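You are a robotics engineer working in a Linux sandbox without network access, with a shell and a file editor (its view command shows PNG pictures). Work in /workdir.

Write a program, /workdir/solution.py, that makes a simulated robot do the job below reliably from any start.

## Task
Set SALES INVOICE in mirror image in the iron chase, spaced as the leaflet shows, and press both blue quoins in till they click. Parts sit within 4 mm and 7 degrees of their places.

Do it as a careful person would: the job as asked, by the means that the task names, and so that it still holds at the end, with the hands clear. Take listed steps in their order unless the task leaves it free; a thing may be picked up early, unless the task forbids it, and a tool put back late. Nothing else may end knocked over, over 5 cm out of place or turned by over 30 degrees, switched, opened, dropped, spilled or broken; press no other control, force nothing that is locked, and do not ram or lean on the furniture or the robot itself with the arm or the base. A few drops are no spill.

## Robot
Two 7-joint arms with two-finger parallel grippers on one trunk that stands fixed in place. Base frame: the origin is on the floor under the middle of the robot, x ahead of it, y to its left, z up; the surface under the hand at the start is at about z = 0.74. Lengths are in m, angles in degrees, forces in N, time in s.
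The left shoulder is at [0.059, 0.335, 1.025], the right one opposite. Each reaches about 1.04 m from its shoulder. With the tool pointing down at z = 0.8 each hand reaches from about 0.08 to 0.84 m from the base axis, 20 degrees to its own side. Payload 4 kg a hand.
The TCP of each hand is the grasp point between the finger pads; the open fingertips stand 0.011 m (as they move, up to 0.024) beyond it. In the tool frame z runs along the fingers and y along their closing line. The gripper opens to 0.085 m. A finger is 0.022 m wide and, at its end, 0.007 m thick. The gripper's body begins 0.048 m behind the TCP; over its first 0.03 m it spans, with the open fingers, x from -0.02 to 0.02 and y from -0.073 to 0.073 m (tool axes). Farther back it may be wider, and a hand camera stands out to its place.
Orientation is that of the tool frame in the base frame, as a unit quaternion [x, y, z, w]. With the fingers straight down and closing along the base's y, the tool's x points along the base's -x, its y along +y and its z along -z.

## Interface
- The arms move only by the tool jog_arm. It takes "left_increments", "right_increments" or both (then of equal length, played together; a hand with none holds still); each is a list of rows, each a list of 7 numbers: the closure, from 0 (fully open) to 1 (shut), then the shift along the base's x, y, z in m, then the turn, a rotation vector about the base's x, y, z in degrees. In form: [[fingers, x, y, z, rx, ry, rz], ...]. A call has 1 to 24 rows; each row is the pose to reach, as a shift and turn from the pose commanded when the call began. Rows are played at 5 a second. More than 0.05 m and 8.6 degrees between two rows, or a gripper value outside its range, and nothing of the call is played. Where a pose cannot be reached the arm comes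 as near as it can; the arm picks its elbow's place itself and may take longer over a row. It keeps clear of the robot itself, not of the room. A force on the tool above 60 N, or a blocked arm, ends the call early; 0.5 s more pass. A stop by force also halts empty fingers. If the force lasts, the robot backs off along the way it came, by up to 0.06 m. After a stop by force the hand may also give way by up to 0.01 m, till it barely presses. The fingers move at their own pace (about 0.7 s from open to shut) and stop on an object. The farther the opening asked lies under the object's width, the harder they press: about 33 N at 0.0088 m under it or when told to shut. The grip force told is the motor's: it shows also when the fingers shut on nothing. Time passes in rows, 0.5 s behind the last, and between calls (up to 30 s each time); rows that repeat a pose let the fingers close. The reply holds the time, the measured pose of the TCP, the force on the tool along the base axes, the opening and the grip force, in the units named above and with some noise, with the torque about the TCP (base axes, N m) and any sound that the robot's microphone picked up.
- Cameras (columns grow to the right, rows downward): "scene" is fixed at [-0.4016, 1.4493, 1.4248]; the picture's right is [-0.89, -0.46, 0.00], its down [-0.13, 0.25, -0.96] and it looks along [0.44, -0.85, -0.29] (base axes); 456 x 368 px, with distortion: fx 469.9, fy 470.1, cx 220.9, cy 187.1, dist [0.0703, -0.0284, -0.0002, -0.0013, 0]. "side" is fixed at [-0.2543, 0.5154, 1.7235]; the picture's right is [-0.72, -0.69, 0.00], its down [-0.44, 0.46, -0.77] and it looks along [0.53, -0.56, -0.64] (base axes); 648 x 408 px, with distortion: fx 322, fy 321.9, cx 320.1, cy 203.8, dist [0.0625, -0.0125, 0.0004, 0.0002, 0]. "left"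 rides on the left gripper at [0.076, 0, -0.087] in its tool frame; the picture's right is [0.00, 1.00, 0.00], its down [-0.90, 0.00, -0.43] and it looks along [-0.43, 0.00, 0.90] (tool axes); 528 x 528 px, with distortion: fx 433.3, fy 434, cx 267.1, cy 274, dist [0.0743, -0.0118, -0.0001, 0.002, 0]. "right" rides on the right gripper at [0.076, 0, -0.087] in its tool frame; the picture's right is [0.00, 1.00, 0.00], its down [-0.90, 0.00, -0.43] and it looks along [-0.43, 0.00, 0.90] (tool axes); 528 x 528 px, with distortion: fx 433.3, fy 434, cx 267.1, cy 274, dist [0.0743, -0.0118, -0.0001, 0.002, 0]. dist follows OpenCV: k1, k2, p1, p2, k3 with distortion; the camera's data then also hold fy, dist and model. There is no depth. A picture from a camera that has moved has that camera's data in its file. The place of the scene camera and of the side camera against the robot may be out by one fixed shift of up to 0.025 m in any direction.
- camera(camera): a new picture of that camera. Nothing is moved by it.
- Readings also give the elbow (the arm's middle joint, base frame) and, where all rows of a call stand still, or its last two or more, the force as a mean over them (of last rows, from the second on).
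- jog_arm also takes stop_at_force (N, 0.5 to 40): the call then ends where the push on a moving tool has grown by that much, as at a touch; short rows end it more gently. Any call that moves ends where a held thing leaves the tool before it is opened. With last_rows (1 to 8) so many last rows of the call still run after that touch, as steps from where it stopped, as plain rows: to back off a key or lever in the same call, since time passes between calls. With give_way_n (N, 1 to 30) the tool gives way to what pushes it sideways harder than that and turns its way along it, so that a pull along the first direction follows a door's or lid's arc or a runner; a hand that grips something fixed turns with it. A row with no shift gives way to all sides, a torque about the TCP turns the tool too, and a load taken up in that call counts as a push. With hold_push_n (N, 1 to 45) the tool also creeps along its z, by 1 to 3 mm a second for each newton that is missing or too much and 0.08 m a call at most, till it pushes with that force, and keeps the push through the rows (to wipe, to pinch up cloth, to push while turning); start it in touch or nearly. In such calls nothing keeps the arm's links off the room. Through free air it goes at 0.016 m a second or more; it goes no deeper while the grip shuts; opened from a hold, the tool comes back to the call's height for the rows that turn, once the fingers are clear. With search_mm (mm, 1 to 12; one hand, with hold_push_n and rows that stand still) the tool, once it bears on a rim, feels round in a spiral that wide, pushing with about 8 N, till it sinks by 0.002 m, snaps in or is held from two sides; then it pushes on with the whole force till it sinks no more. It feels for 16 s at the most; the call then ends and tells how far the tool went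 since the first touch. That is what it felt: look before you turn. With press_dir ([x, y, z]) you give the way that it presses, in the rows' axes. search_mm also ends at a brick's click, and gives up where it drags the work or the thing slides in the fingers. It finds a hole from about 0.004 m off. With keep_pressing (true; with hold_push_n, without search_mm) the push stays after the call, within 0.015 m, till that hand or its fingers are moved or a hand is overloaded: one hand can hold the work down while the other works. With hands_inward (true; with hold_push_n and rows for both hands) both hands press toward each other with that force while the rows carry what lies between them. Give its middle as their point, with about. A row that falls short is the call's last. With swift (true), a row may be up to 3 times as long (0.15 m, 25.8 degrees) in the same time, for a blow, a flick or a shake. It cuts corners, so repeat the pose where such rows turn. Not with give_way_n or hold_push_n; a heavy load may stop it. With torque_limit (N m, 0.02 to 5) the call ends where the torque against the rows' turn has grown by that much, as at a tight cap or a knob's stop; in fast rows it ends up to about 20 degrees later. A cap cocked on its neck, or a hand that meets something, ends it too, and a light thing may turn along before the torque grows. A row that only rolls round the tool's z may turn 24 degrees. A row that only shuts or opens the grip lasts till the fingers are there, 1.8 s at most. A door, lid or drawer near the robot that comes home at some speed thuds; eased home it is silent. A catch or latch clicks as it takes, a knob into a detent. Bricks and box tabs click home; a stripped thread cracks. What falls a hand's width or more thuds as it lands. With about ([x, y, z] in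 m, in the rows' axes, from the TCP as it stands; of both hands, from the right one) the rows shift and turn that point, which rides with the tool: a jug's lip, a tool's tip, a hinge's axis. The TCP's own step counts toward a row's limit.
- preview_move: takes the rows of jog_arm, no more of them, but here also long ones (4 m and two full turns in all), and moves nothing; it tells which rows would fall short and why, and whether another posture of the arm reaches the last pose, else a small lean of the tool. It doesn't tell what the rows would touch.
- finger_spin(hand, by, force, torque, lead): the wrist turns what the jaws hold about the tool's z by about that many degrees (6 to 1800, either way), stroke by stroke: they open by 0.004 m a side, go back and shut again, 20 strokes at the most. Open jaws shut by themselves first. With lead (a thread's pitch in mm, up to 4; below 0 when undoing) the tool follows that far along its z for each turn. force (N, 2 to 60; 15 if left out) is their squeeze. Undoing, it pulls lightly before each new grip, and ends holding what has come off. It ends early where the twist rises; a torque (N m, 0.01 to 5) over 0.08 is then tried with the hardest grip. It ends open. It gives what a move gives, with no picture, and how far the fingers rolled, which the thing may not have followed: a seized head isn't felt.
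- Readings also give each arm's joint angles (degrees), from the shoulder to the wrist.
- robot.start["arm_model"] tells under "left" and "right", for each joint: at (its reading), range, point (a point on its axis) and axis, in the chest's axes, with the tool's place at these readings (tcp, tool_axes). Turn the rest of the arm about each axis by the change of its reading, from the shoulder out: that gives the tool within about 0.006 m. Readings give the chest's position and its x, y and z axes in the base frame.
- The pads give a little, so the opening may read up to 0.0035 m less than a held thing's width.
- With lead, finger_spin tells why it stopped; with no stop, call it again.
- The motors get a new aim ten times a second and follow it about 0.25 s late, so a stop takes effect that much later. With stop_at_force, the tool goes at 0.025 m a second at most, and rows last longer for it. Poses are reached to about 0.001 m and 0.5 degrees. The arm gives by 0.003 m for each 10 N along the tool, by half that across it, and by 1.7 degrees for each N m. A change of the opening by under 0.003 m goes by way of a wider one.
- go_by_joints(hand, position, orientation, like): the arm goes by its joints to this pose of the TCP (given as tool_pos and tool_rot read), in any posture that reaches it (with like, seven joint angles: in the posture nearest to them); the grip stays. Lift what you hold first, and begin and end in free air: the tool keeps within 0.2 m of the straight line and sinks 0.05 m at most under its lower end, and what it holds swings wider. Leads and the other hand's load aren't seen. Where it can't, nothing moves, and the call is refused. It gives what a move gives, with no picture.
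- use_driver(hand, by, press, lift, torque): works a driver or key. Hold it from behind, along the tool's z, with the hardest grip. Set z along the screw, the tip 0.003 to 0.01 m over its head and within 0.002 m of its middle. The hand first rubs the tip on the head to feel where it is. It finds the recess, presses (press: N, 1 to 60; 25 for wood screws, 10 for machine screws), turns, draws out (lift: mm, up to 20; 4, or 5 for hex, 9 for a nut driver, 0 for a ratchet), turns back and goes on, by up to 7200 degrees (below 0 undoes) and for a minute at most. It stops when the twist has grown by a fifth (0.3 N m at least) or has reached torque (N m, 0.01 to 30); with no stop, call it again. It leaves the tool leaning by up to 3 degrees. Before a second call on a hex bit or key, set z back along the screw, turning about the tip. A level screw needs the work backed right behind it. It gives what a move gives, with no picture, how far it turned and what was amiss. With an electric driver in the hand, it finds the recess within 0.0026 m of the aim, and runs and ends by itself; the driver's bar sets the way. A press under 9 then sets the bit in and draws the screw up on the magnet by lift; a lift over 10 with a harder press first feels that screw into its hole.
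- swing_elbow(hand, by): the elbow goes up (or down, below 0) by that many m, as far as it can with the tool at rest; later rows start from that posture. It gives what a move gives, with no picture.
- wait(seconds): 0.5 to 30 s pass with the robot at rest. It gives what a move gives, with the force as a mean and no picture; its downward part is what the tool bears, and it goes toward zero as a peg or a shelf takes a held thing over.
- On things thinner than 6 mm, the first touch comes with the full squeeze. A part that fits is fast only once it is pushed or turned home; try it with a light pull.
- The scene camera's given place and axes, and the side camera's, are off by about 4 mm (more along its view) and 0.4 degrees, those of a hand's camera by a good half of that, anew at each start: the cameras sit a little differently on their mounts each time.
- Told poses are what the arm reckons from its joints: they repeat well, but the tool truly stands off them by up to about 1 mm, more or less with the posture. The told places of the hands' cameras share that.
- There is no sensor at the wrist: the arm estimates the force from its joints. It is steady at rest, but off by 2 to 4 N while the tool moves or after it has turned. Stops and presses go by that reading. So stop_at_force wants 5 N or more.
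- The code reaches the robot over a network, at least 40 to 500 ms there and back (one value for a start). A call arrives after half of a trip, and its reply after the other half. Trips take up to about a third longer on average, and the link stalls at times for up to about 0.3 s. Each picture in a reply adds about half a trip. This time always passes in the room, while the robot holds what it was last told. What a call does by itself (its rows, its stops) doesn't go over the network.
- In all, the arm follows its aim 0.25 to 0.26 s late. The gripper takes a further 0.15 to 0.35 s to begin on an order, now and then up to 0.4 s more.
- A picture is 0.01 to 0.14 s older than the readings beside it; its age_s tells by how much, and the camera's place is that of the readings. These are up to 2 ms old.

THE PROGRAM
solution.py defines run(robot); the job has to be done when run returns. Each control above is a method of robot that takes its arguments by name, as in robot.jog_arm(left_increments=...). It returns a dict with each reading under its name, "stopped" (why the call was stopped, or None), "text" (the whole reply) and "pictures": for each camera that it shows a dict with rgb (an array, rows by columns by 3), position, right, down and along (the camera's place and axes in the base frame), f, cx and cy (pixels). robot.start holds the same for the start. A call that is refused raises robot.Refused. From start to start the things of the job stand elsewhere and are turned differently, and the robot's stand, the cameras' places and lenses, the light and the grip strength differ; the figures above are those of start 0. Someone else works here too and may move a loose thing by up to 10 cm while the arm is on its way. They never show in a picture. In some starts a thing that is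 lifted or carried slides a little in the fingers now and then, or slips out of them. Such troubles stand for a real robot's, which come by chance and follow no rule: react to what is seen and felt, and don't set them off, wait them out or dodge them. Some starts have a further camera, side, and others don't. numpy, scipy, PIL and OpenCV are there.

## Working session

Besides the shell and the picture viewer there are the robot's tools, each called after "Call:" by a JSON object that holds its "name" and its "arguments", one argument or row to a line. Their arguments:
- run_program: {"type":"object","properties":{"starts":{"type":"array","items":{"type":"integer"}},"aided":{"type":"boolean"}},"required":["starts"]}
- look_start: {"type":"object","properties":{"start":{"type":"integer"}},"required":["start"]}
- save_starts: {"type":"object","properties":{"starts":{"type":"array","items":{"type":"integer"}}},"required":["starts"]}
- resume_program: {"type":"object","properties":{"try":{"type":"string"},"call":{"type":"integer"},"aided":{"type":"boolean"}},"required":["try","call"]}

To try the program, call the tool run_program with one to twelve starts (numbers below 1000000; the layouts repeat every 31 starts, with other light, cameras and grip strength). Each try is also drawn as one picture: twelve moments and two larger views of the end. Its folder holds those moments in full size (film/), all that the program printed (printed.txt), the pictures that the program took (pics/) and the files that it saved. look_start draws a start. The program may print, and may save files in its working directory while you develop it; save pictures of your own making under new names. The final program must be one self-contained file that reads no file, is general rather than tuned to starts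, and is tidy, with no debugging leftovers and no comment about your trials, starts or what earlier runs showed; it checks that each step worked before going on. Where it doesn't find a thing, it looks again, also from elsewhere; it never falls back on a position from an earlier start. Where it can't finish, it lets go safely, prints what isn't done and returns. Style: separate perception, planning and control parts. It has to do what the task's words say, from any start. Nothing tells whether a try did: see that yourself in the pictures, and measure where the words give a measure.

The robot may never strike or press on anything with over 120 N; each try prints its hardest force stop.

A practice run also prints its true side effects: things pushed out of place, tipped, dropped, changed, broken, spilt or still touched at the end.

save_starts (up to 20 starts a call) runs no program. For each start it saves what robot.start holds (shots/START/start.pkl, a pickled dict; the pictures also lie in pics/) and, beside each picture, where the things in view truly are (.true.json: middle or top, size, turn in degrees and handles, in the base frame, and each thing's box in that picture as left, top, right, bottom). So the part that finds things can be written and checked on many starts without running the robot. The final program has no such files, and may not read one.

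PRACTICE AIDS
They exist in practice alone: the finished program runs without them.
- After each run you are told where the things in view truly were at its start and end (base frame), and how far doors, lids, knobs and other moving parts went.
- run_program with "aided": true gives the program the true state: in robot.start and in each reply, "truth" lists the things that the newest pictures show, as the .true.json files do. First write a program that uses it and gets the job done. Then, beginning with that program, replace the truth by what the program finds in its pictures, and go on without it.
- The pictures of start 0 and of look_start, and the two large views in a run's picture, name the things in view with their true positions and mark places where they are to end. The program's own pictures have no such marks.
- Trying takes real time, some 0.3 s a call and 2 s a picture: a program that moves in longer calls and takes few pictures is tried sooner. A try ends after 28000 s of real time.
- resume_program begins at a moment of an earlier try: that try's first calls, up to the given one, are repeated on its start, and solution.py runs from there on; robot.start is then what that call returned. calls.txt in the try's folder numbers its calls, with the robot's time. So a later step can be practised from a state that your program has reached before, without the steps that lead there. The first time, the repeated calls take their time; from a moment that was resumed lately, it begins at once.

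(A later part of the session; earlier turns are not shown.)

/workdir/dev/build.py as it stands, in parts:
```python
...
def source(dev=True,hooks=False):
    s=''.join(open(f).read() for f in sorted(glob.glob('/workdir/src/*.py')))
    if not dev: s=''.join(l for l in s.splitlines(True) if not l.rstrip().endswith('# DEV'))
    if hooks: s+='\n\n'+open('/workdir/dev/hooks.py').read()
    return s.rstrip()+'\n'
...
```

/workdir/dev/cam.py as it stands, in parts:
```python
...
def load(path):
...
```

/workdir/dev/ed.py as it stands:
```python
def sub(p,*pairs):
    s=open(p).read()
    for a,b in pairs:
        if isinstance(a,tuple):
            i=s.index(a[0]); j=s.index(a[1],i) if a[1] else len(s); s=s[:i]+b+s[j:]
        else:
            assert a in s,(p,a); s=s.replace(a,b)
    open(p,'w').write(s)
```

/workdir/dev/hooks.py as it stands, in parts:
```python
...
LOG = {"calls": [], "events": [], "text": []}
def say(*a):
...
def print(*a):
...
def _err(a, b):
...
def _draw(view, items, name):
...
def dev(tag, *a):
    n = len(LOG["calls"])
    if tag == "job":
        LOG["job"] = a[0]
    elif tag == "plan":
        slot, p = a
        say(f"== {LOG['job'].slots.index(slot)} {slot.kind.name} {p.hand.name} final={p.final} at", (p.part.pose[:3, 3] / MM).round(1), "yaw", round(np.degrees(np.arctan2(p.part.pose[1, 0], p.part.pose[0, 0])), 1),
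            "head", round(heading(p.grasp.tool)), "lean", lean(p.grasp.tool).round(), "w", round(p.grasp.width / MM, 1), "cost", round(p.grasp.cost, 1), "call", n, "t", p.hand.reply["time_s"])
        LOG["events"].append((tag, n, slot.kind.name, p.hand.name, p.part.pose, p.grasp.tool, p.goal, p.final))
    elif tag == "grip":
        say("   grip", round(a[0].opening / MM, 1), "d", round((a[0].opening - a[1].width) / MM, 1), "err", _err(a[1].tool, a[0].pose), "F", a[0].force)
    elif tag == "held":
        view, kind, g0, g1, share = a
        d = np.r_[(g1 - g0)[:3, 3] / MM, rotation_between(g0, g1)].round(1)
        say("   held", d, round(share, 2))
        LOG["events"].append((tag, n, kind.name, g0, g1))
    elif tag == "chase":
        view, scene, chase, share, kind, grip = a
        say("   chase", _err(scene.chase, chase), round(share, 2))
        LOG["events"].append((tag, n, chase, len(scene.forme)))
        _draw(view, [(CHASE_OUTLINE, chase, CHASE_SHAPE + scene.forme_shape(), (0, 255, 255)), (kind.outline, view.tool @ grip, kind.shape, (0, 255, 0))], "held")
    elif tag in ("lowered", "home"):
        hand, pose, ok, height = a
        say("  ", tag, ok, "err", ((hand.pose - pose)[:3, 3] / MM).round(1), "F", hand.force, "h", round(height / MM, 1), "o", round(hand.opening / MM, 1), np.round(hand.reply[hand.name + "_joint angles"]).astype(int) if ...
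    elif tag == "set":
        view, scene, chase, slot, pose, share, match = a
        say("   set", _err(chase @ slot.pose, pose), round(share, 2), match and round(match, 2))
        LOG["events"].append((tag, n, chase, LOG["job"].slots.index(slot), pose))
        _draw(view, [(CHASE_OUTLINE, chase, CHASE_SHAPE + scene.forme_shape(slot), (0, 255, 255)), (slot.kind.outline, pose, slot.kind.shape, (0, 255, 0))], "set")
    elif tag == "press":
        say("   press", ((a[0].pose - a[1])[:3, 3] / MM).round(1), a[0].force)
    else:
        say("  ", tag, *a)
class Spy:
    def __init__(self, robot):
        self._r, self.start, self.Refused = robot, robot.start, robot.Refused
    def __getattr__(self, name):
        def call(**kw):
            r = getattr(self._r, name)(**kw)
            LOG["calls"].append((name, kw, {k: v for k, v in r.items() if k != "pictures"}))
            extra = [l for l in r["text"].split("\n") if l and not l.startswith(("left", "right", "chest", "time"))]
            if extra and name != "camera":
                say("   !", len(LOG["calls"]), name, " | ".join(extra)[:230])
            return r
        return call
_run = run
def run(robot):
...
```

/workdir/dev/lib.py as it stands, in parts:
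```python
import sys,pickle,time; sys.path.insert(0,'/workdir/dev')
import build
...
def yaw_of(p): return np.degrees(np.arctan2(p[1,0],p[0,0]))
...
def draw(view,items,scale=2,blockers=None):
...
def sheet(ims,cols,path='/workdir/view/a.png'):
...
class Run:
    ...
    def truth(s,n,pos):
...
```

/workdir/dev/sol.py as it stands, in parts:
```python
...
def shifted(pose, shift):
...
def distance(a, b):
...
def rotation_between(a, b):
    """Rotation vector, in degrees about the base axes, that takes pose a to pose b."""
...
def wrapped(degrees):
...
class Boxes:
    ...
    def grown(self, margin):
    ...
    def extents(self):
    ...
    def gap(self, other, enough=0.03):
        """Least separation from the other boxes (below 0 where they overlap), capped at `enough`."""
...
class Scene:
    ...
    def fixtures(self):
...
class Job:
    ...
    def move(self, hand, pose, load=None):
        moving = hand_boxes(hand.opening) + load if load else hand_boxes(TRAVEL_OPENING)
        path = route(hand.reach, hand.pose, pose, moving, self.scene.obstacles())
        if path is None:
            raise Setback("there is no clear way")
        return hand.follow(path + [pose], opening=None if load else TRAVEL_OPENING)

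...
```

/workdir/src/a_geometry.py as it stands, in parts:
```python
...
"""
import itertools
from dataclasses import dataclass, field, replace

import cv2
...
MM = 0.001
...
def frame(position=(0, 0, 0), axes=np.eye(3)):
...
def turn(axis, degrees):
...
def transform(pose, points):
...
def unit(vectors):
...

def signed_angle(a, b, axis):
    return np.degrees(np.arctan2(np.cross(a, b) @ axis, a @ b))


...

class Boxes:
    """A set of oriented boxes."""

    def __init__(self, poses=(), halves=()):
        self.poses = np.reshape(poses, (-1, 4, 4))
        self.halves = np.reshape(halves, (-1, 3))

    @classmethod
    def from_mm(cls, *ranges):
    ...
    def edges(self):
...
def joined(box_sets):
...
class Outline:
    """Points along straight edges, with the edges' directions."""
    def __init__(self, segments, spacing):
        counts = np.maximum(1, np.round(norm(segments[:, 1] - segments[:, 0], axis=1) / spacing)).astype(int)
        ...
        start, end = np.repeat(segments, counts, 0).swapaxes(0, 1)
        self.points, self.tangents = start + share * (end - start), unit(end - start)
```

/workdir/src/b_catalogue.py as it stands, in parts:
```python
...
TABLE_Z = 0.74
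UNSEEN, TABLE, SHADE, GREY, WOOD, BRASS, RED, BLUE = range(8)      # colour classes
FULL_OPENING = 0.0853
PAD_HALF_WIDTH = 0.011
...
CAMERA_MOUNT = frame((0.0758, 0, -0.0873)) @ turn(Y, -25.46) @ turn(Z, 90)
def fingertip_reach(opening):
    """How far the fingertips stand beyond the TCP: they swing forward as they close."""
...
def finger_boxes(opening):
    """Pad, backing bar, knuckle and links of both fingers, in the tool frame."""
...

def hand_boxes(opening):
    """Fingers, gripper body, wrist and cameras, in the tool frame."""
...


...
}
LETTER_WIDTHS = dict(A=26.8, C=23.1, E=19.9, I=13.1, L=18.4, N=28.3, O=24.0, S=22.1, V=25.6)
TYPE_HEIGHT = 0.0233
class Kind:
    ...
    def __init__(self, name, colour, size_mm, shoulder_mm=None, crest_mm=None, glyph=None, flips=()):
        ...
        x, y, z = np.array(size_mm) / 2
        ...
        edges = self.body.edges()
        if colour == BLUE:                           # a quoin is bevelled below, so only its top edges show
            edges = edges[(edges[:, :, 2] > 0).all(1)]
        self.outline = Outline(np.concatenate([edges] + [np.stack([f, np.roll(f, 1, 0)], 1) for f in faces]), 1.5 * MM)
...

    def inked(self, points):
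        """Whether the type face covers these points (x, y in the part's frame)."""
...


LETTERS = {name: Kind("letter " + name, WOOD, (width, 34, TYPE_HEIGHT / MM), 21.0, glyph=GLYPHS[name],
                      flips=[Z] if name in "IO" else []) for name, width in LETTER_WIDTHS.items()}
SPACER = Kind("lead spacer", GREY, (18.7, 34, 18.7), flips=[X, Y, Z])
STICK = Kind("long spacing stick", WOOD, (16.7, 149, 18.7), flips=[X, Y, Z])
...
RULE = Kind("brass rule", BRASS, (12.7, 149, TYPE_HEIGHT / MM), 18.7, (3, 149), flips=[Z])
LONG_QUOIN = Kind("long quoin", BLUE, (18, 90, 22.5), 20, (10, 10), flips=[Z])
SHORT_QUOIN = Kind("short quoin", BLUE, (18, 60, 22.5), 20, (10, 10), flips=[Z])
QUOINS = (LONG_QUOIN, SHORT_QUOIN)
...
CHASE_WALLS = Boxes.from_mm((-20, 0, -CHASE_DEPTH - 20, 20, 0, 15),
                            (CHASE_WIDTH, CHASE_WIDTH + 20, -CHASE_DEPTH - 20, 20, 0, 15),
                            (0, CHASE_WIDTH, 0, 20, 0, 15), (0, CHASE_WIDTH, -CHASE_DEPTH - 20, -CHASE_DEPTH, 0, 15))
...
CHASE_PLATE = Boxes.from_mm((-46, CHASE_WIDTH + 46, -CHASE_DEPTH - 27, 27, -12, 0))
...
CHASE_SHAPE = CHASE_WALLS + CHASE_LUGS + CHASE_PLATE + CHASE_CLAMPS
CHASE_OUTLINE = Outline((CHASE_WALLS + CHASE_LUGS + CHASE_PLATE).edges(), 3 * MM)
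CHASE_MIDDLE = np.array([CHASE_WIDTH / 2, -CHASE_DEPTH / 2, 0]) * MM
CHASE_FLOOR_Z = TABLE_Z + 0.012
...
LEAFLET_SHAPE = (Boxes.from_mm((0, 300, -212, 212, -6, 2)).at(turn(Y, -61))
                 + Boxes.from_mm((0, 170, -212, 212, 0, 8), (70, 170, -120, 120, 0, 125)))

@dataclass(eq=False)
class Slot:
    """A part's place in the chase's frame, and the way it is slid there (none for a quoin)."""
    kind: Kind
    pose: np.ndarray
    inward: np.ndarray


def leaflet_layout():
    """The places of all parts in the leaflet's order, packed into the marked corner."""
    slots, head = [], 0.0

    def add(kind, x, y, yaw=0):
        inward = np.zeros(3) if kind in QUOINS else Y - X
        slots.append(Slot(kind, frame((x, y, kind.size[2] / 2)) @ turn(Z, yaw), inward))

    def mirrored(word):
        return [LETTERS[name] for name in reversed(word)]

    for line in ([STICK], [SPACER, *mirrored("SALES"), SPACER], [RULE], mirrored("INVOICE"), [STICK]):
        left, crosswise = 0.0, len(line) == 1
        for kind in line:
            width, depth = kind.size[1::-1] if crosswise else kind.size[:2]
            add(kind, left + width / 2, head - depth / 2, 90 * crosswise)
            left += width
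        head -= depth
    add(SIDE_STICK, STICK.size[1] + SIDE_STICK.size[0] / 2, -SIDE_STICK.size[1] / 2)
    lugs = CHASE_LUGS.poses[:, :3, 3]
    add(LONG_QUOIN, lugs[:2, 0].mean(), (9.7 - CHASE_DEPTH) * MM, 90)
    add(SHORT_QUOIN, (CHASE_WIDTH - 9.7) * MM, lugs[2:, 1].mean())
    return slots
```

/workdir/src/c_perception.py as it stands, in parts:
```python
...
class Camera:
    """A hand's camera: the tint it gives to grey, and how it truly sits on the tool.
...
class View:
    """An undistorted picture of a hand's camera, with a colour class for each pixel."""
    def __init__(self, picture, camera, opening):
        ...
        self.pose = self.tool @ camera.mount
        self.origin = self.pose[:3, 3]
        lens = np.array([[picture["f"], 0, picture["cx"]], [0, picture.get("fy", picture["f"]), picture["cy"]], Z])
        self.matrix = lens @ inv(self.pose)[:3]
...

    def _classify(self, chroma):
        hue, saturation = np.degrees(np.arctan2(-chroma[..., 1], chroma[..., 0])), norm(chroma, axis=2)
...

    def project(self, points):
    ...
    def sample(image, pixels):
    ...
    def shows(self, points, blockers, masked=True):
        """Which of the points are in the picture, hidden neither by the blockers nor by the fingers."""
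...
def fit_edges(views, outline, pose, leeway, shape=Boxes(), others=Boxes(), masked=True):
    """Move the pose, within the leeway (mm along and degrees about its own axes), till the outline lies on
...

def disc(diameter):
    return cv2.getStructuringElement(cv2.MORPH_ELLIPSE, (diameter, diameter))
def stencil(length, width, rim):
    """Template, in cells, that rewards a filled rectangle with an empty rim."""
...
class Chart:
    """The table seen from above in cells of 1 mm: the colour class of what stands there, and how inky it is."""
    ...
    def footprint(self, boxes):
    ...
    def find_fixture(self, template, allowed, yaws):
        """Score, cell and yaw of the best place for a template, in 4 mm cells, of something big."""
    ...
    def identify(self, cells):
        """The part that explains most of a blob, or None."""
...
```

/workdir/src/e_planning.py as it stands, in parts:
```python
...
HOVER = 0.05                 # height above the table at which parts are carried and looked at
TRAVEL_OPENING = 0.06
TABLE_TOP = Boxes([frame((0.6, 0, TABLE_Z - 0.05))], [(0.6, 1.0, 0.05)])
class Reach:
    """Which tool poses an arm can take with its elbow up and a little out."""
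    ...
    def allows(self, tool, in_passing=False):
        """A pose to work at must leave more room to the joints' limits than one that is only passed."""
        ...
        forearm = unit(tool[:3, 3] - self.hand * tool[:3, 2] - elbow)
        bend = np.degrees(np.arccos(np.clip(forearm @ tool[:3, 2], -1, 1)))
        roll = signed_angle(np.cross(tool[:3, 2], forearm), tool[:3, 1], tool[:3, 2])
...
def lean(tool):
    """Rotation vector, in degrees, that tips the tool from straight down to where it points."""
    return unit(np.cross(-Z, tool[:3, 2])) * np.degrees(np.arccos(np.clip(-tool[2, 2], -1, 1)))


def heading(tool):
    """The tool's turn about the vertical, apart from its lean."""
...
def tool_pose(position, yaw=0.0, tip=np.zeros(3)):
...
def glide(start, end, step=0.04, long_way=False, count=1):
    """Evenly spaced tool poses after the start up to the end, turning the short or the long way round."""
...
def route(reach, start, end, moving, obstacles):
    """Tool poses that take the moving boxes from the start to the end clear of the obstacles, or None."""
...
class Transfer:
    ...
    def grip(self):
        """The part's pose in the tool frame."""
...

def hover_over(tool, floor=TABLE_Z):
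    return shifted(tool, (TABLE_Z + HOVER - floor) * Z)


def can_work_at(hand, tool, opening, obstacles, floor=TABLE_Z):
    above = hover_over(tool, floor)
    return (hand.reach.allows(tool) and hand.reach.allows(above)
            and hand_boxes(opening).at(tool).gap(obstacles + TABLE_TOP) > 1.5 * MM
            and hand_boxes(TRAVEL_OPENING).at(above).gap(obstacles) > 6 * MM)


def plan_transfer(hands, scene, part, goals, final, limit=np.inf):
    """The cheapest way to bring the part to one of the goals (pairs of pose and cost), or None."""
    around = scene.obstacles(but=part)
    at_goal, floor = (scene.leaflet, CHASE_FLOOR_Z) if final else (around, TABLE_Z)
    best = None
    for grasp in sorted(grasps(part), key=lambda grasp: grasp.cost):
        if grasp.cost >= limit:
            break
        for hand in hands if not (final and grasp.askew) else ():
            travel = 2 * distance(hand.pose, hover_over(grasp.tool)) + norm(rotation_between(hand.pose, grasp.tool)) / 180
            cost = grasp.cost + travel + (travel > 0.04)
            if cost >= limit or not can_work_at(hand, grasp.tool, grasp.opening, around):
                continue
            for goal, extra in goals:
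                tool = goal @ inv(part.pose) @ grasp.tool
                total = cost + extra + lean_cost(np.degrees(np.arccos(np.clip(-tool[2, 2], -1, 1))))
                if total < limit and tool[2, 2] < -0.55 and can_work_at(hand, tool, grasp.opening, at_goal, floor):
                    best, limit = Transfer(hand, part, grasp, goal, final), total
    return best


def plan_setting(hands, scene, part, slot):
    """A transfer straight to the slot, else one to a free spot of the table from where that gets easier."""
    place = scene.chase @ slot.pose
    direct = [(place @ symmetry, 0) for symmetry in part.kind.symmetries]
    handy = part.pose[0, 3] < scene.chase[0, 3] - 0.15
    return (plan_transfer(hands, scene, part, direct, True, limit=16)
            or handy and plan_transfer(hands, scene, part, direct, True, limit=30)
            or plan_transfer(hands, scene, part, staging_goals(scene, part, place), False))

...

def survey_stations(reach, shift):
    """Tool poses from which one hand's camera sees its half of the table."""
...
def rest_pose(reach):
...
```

```bash
cd /workdir; cp -r src src_009; python - <<'E'
import sys; sys.path.insert(0,'dev')
from ed import sub
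sub('src/a_geometry.py',
("import itertools\nfrom dataclasses import dataclass, field, replace\n","import copy\nimport itertools\nfrom collections import Counter\nfrom dataclasses import dataclass\nfrom functools import lru_cache\n"),
("""        self.points, self.tangents = start + share * (end - start), unit(end - start)
""","""        self.points, self.tangents = start + share * (end - start), unit(end - start)

    def turned(self, axes):
        outline = copy.copy(self)
        outline.points, outline.tangents = self.points @ axes.T, self.tangents @ axes.T
        return outline
"""),
("def signed_angle(","""def angle_between(a, b):
    return np.degrees(np.arccos(np.clip(a @ b, -1, 1)))


def signed_angle("""),
("class Boxes:","""# The six ways in which a box can rest: with its z, y, -y, x, -x or -z up.
RESTING = np.array([turn(X, 0), turn(X, 90), turn(X, -90), turn(Y, -90), turn(Y, 90), turn(X, 180)])


class Boxes:"""))
sub('src/b_catalogue.py',
("def hand_boxes(","@lru_cache\ndef hand_boxes("),
("LETTER_WIDTHS =","KNOB = \"54,0 47,27 27,47 0,54 -27,47 -47,27 -54,0 -47,-27 -27,-47 0,-54 27,-47 47,-27\"\nLETTER_WIDTHS ="),
(("    def inked(","LETTERS = "),'''    def colours(self, points):
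        """The colour class at points of the surface: a type face or a knob is grey."""
        column, row = np.clip(np.round(points[:, :2] / (0.2 * MM) + 128), 0, 255).astype(int).T
        return np.where((self.face[row, column] > 0) & (points[:, 2] > self.size[2] / 2 - MM), GREY, self.colour)

    def surface(self, spacing):
        """Points spread evenly over the surface, and the outward normals there."""
        points, normals, half = [], [], self.body.halves[0]
        for normal in (X, Y, Z, -X, -Y, -Z):
            ticks = [[side] if side else np.linspace(-1, 1, 2 * max(2, round(2 * reach / spacing)) + 1)[1::2]
                     for side, reach in zip(normal, half)]
            points += itertools.product(*ticks)
            normals += [normal] * (len(points) - len(normals))
        points, normals = transform(self.body.poses[0], points * half), np.array(normals)
        raised = np.column_stack([points[:, :2], np.full(len(points), self.size[2] / 2)])
        return np.where(((normals[:, 2] > 0) & (self.colours(raised) != self.colour))[:, None], raised, points), normals


'''),
("20, (10, 10), flips=[Z])","20, glyph=KNOB, flips=[Z])"),
("""        if colour == BLUE:                           # a quoin is bevelled below, so only its top edges show
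""","""        if colour == BLUE:                                         # a quoin is bevelled below: only top edges show
"""))
sub('src/c_perception.py',
(("@dataclass(eq=False)\nclass Part","def disc("),'''@dataclass(eq=False)
class Part:
    kind: Kind
    pose: np.ndarray
    certainty: float = 1.0

    @property
    def shape(self):
        return self.kind.solid.at(self.pose)

    def stands_on(self, level):
        return self.pose[2, 2] > 0.995 and abs(self.pose[2, 3] - self.kind.size[2] / 2 - level) < 2 * MM


def colour_match(view, part, others=Boxes()):
    """Share of the part's top that shows the colours it should; None if too little of it is in sight."""
    points, normals = part.kind.surface(1.5 * MM)
    top = points[(normals[:, 2] > 0) & (abs(points[:, :2]) < 0.43 * part.kind.size[:2]).all(1)]
    colours, top = part.kind.colours(top), transform(part.pose, top)
    seen = view.shows(top, others)
    if seen.mean() < (0.3 if part.kind.size[1] > 0.1 else 0.6):
        return None
    return np.mean((view.sample(view.labels, view.project(top)) == colours)[seen])


def measured(view, part, others=Boxes()):
    """An upright part as the view places it; its certainty is low if edges or colours don't bear it out."""
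    pose, share = fit_edges([view], part.kind.outline, part.pose, (4, 4, 0, 0, 0, 6), part.kind.shape, others)
    return Part(part.kind, pose, min(share, colour_match(view, Part(part.kind, pose), others) or 0))


def measured_in_hand(view, load):
    """The pose in the tool frame of a held part, which may have slid and turned between the pads."""
    axes, kind = load.pose[:3, :3], load.kind
    middle, share = fit_edges([view], kind.outline.turned(axes), view.tool @ frame(load.pose[:3, 3]),
                              (9, 1, 5, 0, 12, 0), kind.shape.at(frame(axes=axes)))
    return Part(kind, inv(view.tool) @ middle @ frame(axes=axes), share)


class Evidence:
    """The colours and edges in a view that the known things don't account for, as signs of one kind of part."""

    def __init__(self, view, kind, fixtures, parts):
        self.view, self.kind = view, kind
        expected, self.depth, owner = self._foresee(fixtures, parts)
        labels = np.where(view.labels == SHADE, TABLE, view.labels)
        foreseen = sum((labels == colour) * cv2.dilate(np.uint8(expected == colour), disc(5)) for colour in range(8))
        gains = [np.where(labels == colour, 1 - 0.9 * foreseen, -1.0 * foreseen) * view.clear
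                 for colour in (kind.colour, GREY)]
        known_edges = cv2.morphologyEx(np.float32(8 * owner + expected), cv2.MORPH_GRADIENT, disc(5)) > 0
        doubled = ((view.gradients[0] + 1j * view.gradients[1]) ** 2).sum(2)     # the edge's angle, taken twice
        doubled *= np.minimum(abs(doubled) ** 0.25, 0.22) / (0.22 * abs(doubled) + 1e-5)
        doubled *= np.where(known_edges, 0.3, 1) * cv2.erode(view.clear, disc(5))
        self.sharp = np.float32(gains + [doubled.real, doubled.imag])

    def _foresee(self, fixtures, parts):
        """For each pixel the colour class, the depth and the number of the known thing that it should show."""
        view = self.view
        rays = view.rays(np.indices(view.size).T.reshape(-1, 2))
        depth = fixtures.hit(view.origin, rays)
        colours, owner = np.where(np.isfinite(depth), GREY, TABLE), np.zeros(len(rays))
        for number, part in enumerate(parts, 1):
            hit = part.shape.hit(view.origin, rays)
            nearer = hit < depth
            points = transform(inv(part.pose), view.origin + hit[nearer, None] * rays[nearer])
            colours[nearer], depth[nearer], owner[nearer] = part.kind.colours(points), hit[nearer], number
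        return (image.reshape(view.size[::-1]) for image in (colours, depth, owner))

    def scorer(self, blur):
        """A function that rates poses of the part, forgiving errors of about `blur` pixels."""
        view, kind = self.view, self.kind
        maps = np.array([cv2.GaussianBlur(image, (0, 0), blur) for image in self.sharp])
        maps[:, [0, -1]] = maps[:, :, [0, -1]] = 0
        points, normals = kind.surface(np.cbrt(kind.size.prod()) * (0.05 + 0.03 * blur))
        inked = np.int8(kind.colours(points) != kind.colour)
        every = max(1, round(blur * len(kind.outline.points) / 400))
        rim, tangents = kind.outline.points[::every], kind.outline.tangents[::every]
        off_middle = rim - kind.body.poses[0, :3, 3]
        outward = np.sign(off_middle) * (abs(off_middle) > kind.body.halves[0] - 1e-6)

        def locate(poses, local):
            u, v, depth = np.float32(view.matrix @ poses).swapaxes(0, 1) @ np.float32(np.insert(local, 3, 1, 1)).T
            u, v = u / depth, v / depth
            at = tuple(np.clip(pixel + 0.5, 0, side - 1).astype(int) for pixel, side in zip((v, u), view.size[::-1]))
            return u + 1j * v, at, depth < self.depth[at] + 3 * MM

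        def score(poses):
            eyes = np.float32(inv(poses) @ (*view.origin, 1))[:, :3]
            _, at, open_to_view = locate(poses, points)
            facing = np.maximum(eyes @ normals.T - (points * normals).sum(1), 0) / norm(eyes, axis=1, keepdims=True)
            area = 4 * np.mean(facing * open_to_view * maps[(inked, *at)], axis=1)
            pixels, at, open_to_view = locate(poses, rim)
            along = (locate(poses, rim + MM * tangents)[0] - pixels) ** 2
            across = -(maps[2][at] * along.real + maps[3][at] * along.imag) / (abs(along) + 1e-9)
            in_front = sum((eyes[:, None, i] - rim[:, i]) * outward[:, i] > 0 for i in range(3)) > 0
            return area + (1 + blur / 2) * np.mean(in_front * open_to_view * across, axis=1)

        return score


def search(views, kind, near, radius, fixtures, parts):
    """Find a part that may lie in any attitude, on the table or on the known things, around a point.

    Many poses are let down onto what is there and rated in all views; the best ones are improved by trial.
    A trial is x, y, yaw, two tilts and the number of the face that is up.
    """
    generator, half = np.random.default_rng(0), round((radius + 0.1) / MM)
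    parts = [part for part in parts if norm(part.pose[:2, 3] - near[:2]) < radius + 0.05 + part.kind.size[1]]
    ground = np.insert((np.indices((2 * half, 2 * half)).reshape(2, -1).T - half) * MM, 2, -100, 1)
    drop = (fixtures + joined(part.shape for part in parts)).hit(np.array([*near[:2], TABLE_Z + 100]), ground)
    heights = TABLE_Z + cv2.erode(100 * (1 - np.minimum(drop, 1)).reshape(2 * half, -1), disc(5))
    evidence = [Evidence(view, kind, fixtures, parts) for view in views]
    hull = Outline(kind.solid.edges(), 0.007).points

    def poses_of(trials):
        tilts = np.sign(trials[:, 3:5]) * np.maximum(abs(trials[:, 3:5]) - 4, 0)
        poses = RESTING[trials[:, 5].astype(int)]
        poses[:, :3, :3] = (Rotation.from_euler("ZYX", np.column_stack([trials[:, 2], tilts]), degrees=True).as_matrix()
                            @ poses[:, :3, :3])
        x, y, z = poses[:, :3, :3].swapaxes(0, 1) @ hull.T
        cells = (np.clip(along / MM + trials[:, [i]] + half, 0, 2 * half - 1).astype(int) for i, along in enumerate((x, y)))
        poses[:, :3, 3] = np.column_stack([near[:2] + trials[:, :2] * MM, (heights[tuple(cells)] - z).max(1)])
        return poses

    def scatter(middle, spread, count):
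        trials = generator.uniform(-1, 1, (count, 6)) * (spread, spread, 180, 48, 48, 3) + (*middle, 0, 0, 0, 3)
        trials[:, 3:5] *= generator.random((count, 2)) < 0.3
        return trials

    def climb(trials):
        for blur, kept in ((5, 150), (3, 40), (1.5, 10), (1, 3)):
            scorers = [item.scorer(blur) for item in evidence]

            def rate(batch):
                poses = poses_of(batch.reshape(-1, 6))
                tilted = abs(poses[:, 2, :3]).max(1) < 0.9999
                return (np.mean([score(poses) for score in scorers], axis=0) - 0.04 * tilted).reshape(batch.shape[:-1])

            scores = np.concatenate([rate(batch) for batch in np.array_split(trials, 1 + len(trials) // 3000)])
            trials = trials[np.argsort(-scores)[:kept]]
            for _ in range(5):
                steps = generator.normal(0, blur, (kept, 16, 6)) * (0.5, 0.5, 2, 2.5, 2.5, 0)
                steps *= (generator.random(steps.shape) < 0.6) * np.linspace(0, 1.5, 16)[:, None]
                scores = rate(trials[:, None] + steps)
                trials = trials + steps[np.arange(kept), scores.argmax(1)]
        return trials[scores.max(1).argmax()], scores.max()

    best, score = climb(scatter((0, 0), radius / MM, 6000 + int(2 * (radius / MM) ** 2)))
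    best, score = max((best, score), climb(scatter(best[:2], 6, 6000)), key=lambda result: result[1])
    pose = poses_of(best[None])[0]
    return Part(kind, max((pose @ symmetry for symmetry in kind.symmetries), key=lambda pose: pose[2, 2]), score)


'''))
E
cat > dev/t9.py <<'E'
from lib import *
SL=leaflet_layout()
ims=[]
for name,n,i,near in (('009_start0',132,7,None),('009_start0',145,8,None),('009_start0',159,9,None),('009_start1',121,6,None),('009_start1',134,7,None),('009_start2',140,7,None),('009_start12',105,4,None),('009_start12',78,3,None)):
    r=Run(name); v=r.view(n); c=[e for e in r.L['events'] if e[0]=='set' and e[1]==n][0][2]
    parts=[Part(s.kind,c@s.pose) for s in SL[:i]]; t=time.time()
    p=search([v],SL[i].kind,(c@SL[i].pose)[:3,3],0.06,CHASE_SHAPE.at(c),parts)
    T=r.truth(n,p.pose[:3,3]); print(name,n,p.kind.name,round(time.time()-t,1),round(p.certainty,2),(p.pose[:3,3]/MM).round(1),round(yaw_of(p.pose)),p.pose[2,:3].round(2),T and (T['centre'],T['yaw'],T['tilt']))
    im=draw(v,[(p.kind.outline,p.pose,p.kind.shape,(0,255,0))]); u,w=np.clip(v.project((c@SL[i].pose)[:3,3]).astype(int)*2,200,856); ims.append(im[w-200:w+200,u-200:u+200])
sheet(ims,4)
E
cd dev; python t9.py
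```

```text
009_start0 132 lead spacer 0.6 0.98 [ 676.1 -135.7  761.4] 110 [0. 0. 1.] ([0.679, -0.135, 0.761], 110.0, 0)
009_start0 145 brass rule 0.8 1.6 [647.9 -63.7 763.8] 179 [0. 0. 1.] None
009_start0 159 letter E 0.5 1.38 [626.9   1.1 771.7] -91 [-0.08  0.58  0.81] ([0.629, 0.0, 0.771], -91.0, 37)
009_start1 121 letter S 0.5 1.49 [ 678.8 -113.4  763.7] -87 [0. 0. 1.] ([0.68, -0.112, 0.764], -88.0, 0)
009_start1 134 lead spacer 0.6 0.83 [730.1 -73.3 778.5] -125 [-0.99  0.14  0.1 ] None
009_start2 140 lead spacer 0.6 0.93 [ 730.3 -254.5  780.8] 68 [ 0.96 -0.25  0.12] None
009_start12 105 letter L 0.5 1.75 [719.6 -77.1 763. ] -103 [-1.   -0.    0.09] ([0.724, -0.074, 0.761], -97.0, 90)
009_start12 78 letter E 0.5 1.48 [726.7 -46.5 763.1] -90 [-0.01  0.    1.  ] ([0.73, -0.044, 0.764], -90.0, 0)
```

View /workdir/view/a.png

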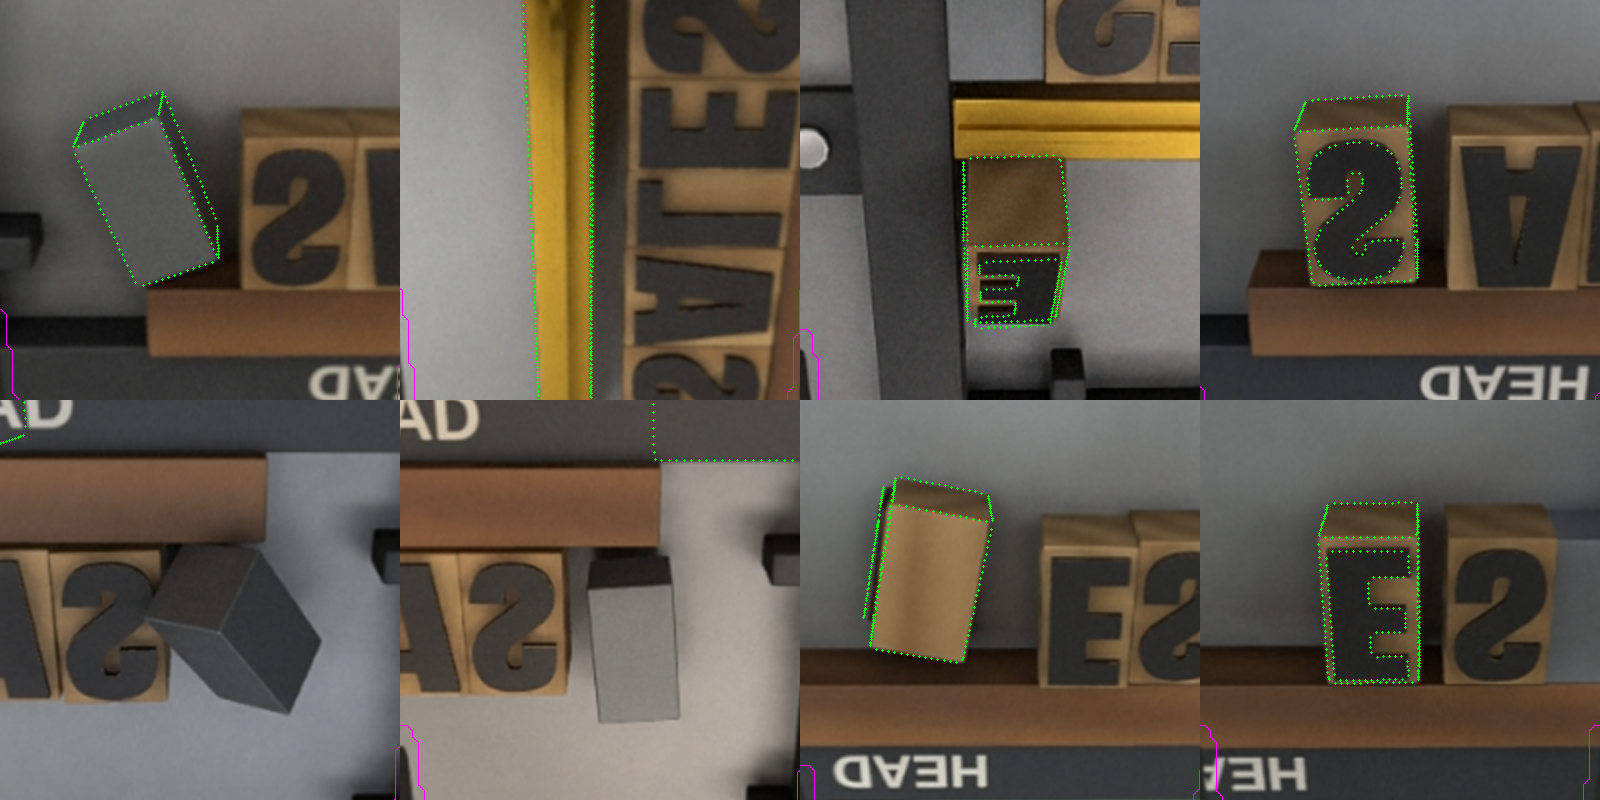

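```bash
cd /workdir; cat > src/d_scene.py <<'E'
class Scene:
    """What is known of the table: the fixed things, the loose parts and, by slot, the parts that are set."""
    SURE = 0.62              # certainty from which a measured part counts as seen

    def __init__(self):
        self.chart = Chart()
        self.chase = None
        self.leaflet = self.clutter = self.unknown = Boxes()
        self.area = np.zeros_like(self.chart.cover, bool)
        self.loose, self.forme = [], {}

    @property
    def fixtures(self):
        return CHASE_SHAPE.at(self.chase) + self.leaflet

    def forme_shape(self, but=None):
        """The parts that are set, in the chase's frame."""
        return joined(part.shape for part in self.forme.values() if part is not but)

    def obstacles(self, but=None):
        return (self.fixtures + self.clutter + self.unknown + self.forme_shape(but).at(self.chase)
                + joined(part.shape for part in self.loose if part is not but))

    def near_chase(self, point, within):
        return (abs(transform(inv(self.chase), point) - CHASE_MIDDLE) < abs(CHASE_MIDDLE) + within)[:2].all()

    def survey(self, views):
        """Find the fixed things and all loose parts in views of the whole table. False if the chase isn't found."""
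        if self.chase is None and not self._find_fixtures(views):
            return False
        chart = self.chart = Chart()
        fixed = chart.footprint(self.fixtures.grown(4 * MM))
        chart.draw(views, self.fixtures)
        bulky = cv2.morphologyEx(np.uint8(np.isin(chart.cover, (GREY, BLUE)) & ~fixed), cv2.MORPH_CLOSE, disc(25))
        bulky &= cv2.morphologyEx(bulky | ((chart.cover == UNSEEN) & ~fixed), cv2.MORPH_OPEN, disc(61))
        self.area = ~fixed & (cv2.dilate(bulky, disc(25)) == 0)
        coarse = cv2.resize(np.float32(bulky), None, fx=0.05, fy=0.05, interpolation=cv2.INTER_AREA) > 0.3
        rim = np.argwhere((coarse & (cv2.erode(np.uint8(coarse), None) == 0)).T) * 20 + 9.5
        self.clutter = Boxes([chart.pose(cell, 0, 0.03) for cell in rim], [(0.01, 0.01, 0.035)] * len(rim))
        self.loose = [part for part in self.loose if not self.is_charted(part)]
        self._explain(views)
        return True

    def _find_fixtures(self, views):
        chart, (width, depth, _) = Chart(), CHASE_PLATE.halves[0] / (2 * MM)
        chart.draw(views, Boxes())
        score, cell, yaw = chart.find_fixture(stencil(width, depth, 3), True, range(-130, -49, 2))
        guess = chart.pose(cell, yaw, CHASE_FLOOR_Z - TABLE_Z) @ frame(-CHASE_MIDDLE)
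        chase, share = fit_edges(views, CHASE_OUTLINE, guess, (10, 10, 0, 0, 0, 3), CHASE_SHAPE)
        dev("chase found", round(score, 2), round(share, 2), (chase[:3, 3] / MM).round(1))  # DEV
        if score < 0.9 or share < 0.15:
            return False
        foot = np.pad(np.ones((104, 15), np.float32), ((3, 3), (4, 0)), constant_values=-1)
        beside = ~chart.footprint(CHASE_SHAPE.at(chase))
        score, cell, yaw = chart.find_fixture(foot / foot.size, beside, range(-20, 21))
        dev("leaflet", round(score, 2), yaw)  # DEV
        if score < 0.4:
            return False
        self.chase, self.leaflet = chase, LEAFLET_SHAPE.at(chart.pose(cell, yaw, 0) @ frame(-0.022 * X))
        return True

    def is_charted(self, part):
        """Whether the part stands upright on the open table, where the chart can tell what it is."""
        return part.stands_on(TABLE_Z) and self.area[self.chart.footprint(part.shape)].mean() > 0.9

    def update(self, view, afresh_at=None):
        """Take a new view into the chart. What stands at the given point is identified anew."""
        def still_known(part):
            return (np.mean(self.chart.cover[self.chart.footprint(part.shape)] == TABLE) < 0.4
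                    and (afresh_at is None or norm(part.pose[:2, 3] - afresh_at[:2]) > 0.025))

        fallen = [part for part in self.loose if not self.is_charted(part)]
        hiding = self.fixtures + self.forme_shape().at(self.chase) + joined(part.shape for part in fallen).grown(3 * MM)
        self.chart.draw([view], hiding)
        self.loose = [part for part in self.loose if part in fallen or still_known(part)]
        self._explain([view])

    def _explain(self, views):
        """Name the blobs of the chart that no known part accounts for; the rest stay as unknown things."""
        chart = self.chart
        for _ in range(3):
            known = chart.footprint(joined(part.shape for part in self.loose).grown(5 * MM))
            blobs = chart.blobs((chart.cover >= GREY) & self.area & ~known)
            parts = [views and confirmed(chart.identify(cells), views) for cells in blobs]
            self.loose += filter(None, parts)
            if not any(parts):
                break
        rectangles = [cv2.minAreaRect(cells) for cells, part in zip(blobs, parts) if not part]
        self.unknown = Boxes([chart.pose(middle, yaw, 0.015) for middle, _, yaw in rectangles],
                             [(a * MM / 2, b * MM / 2, 0.015) for _, (a, b), _ in rectangles])

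    def add(self, part):
        self.loose.append(part)
        self._explain([])

    def remove(self, part):
        self.loose.remove(part)
        self.chart.cover[self.chart.footprint(part.shape.grown(8 * MM))] = TABLE
        self._explain([])

    def register(self, view, hidden=Boxes(), trust=0.3):
        """Shift the view so that the chase in it lies where it is known to be; the camera learns from that.

        Height is hard to tell from one view, so it is corrected only as far as the view is trusted.
        """
        shape = CHASE_SHAPE + self.forme_shape().grown(MM)
        walls = transform(self.chase, CHASE_WALLS.corners().reshape(-1, 3))
        seen, share = fit_edges([view], CHASE_OUTLINE, self.chase, (5, 5, 5, 0, 0, 1.5), shape, hidden)
        dev("register", self, seen, share, view.shows(walls, Boxes()).mean())  # DEV
        if share > 0.5 and view.shows(walls, Boxes()).mean() > 0.1:
            error = transform(seen, CHASE_MIDDLE) - transform(self.chase, CHASE_MIDDLE)
            view.camera.offset = view.camera.offset - trust * error
            seen = shifted(seen, (trust - 1) * error[2] * Z)
            view.move(self.chase @ inv(fit_edges([view], CHASE_OUTLINE, seen, (2, 2, 0, 0, 0, 0.5), shape, hidden)[0]))

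    def remeasure(self, view, slots, hidden=Boxes()):
        """Measure the parts in these slots anew. Returns the slots whose parts were seen to stand in the chase."""
        seen = set()
        for slot in slots:
            part = self.forme[slot]
            others = (CHASE_SHAPE + self.forme_shape(but=part).grown(-MM)).at(self.chase) + hidden
            found = measured(view, Part(part.kind, self.chase @ part.pose), others)
            dev("measured", view, self, slot, found, others)  # DEV
            if found.certainty > self.SURE:
                part.pose = inv(self.chase) @ found.pose
                seen.add(slot)
        return seen

    def search(self, views, kind, near, radius):
        parts = self.loose + [Part(part.kind, self.chase @ part.pose) for part in self.forme.values()]
        found = search(views, kind, near, radius, self.fixtures + self.clutter, parts)
        dev("search", views, found, near, radius, self.fixtures + self.clutter, parts)  # DEV
        return found


def confirmed(part, views):
    """The part as the edges in the best view of it place it; None if they don't bear it out."""
    if part is None:
        return None
    corners = part.kind.bounds.at(part.pose).corners()[0]
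    view = max(views, key=lambda view: view.shows(corners, Boxes()).sum() - distance(view.pose, part.pose))
    pose, share = fit_edges([view], part.kind.outline, part.pose, (4, 4, 0, 0, 0, 6), part.kind.shape)
    return Part(part.kind, pose, share) if share > 0.5 else None


E
python - <<'E'
import sys; sys.path.insert(0,'dev')
from ed import sub
sub('src/b_catalogue.py',
('''    inward: np.ndarray

''','''    inward: np.ndarray

    def misfit(self, pose):
        """How far (m) and by what angle (degrees) a part at this pose in the chase's frame is off its place."""
        angle = min(norm(rotation_between(self.pose @ symmetry, pose)) for symmetry in self.kind.symmetries)
        return distance(self.pose, pose), angle

'''))
sub('src/c_perception.py',
("""        self.origin = self.pose[:3, 3]
        lens""","""        self.camera, self.origin = camera, self.pose[:3, 3]
        lens"""),
("    def _classify(self","""    def move(self, correction):
        self.tool, self.pose = correction @ self.tool, correction @ self.pose
        self.origin, self.matrix = self.pose[:3, 3], self.matrix @ inv(correction)

    def _classify(self"""))
sub('src/e_planning.py',
("bend = np.degrees(np.arccos(np.clip(forearm @ tool[:3, 2], -1, 1)))","bend = angle_between(forearm, tool[:3, 2])"),
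("np.degrees(np.arccos(np.clip(-tool[2, 2], -1, 1)))\n\n\ndef heading","angle_between(tool[:3, 2], -Z)\n\n\ndef heading"),
(("@dataclass\nclass Grasp","def survey_stations"),'''def hover_over(tool, floor=TABLE_Z):
    return shifted(tool, (TABLE_Z + HOVER - floor) * Z)


def reaches(hand, tool, floor=TABLE_Z):
    return hand.reach.allows(tool) and hand.reach.allows(hover_over(tool, floor))


def has_room(tool, opening, obstacles, floor=TABLE_Z):
    return (hand_boxes(opening).at(tool).gap(obstacles + TABLE_TOP, 2 * MM) > 1.5 * MM
            and hand_boxes(opening).at(shifted(tool, 0.015 * Z)).gap(obstacles, 2 * MM) > 1.5 * MM
            and hand_boxes(TRAVEL_OPENING).at(hover_over(tool, floor)).gap(obstacles, 7 * MM) > 6 * MM)


@dataclass
class Grasp:
    tool: np.ndarray
    width: float
    opening: float           # of the fingers on their way down
    cost: float
    askew: bool = False      # the pads don't meet the part's sides squarely


def lean_cost(degrees):
    return degrees / 12 + np.minimum(degrees, 35) ** 3 / 10000


def grasp_frames(part):
    """For each way of closing the fingers on the part from above: a tool frame in the middle of the part's
    body, and the body's length, width and height in that frame."""
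    body = part.kind.body.at(part.pose)
    axes, size = part.pose[:3, :3].T, 2 * body.halves[0]
    upright = np.argmax(abs(axes[:, 2]))
    up = axes[upright] * np.sign(axes[upright, 2])
    for (across, along), sign in itertools.product(itertools.permutations({0, 1, 2} - {upright}), (1, -1)):
        if size[across] < 0.07:
            closing = sign * axes[across]
            yield (frame(body.poses[0, :3, 3], np.column_stack([np.cross(up, closing), closing, -up])),
                   size[along], part.kind.size[across], size[upright])


def top_grasps(part, askew_too=False):
    """Ways to take a part by its top edge, so that the fingers stay above its future neighbours; best first."""
    frames = list(grasp_frames(part))
    attitudes = [(pitch, 0) for pitch in range(-55, 56, 5)]
    attitudes += itertools.product(range(-50, 51, 10), (-10, 10, -18, 18, -25, 25, -32, 32) * askew_too)
    attitudes = [(lean_cost(np.hypot(pitch, roll)) + abs(roll) / 2, pitch, roll) for pitch, roll in attitudes]
    options = [(effort + abs(offset) / 0.02 + 1.5 * (width > length) + tightness, index, pitch, roll, offset, depth, room)
               for index, (_, length, width, _) in enumerate(frames)
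               for offset in (0, -0.004, 0.004, -0.014, 0.014, -0.028, 0.028, -0.042, 0.042, -0.058, 0.058)
               if abs(offset) <= max(length / 2 - 0.012, 0)
               for effort, pitch, roll in attitudes
               for depth, room, tightness in ((0.007, 0.006, 0), (0.007, 0.0035, 2), (0.005, 0.0025, 4))]
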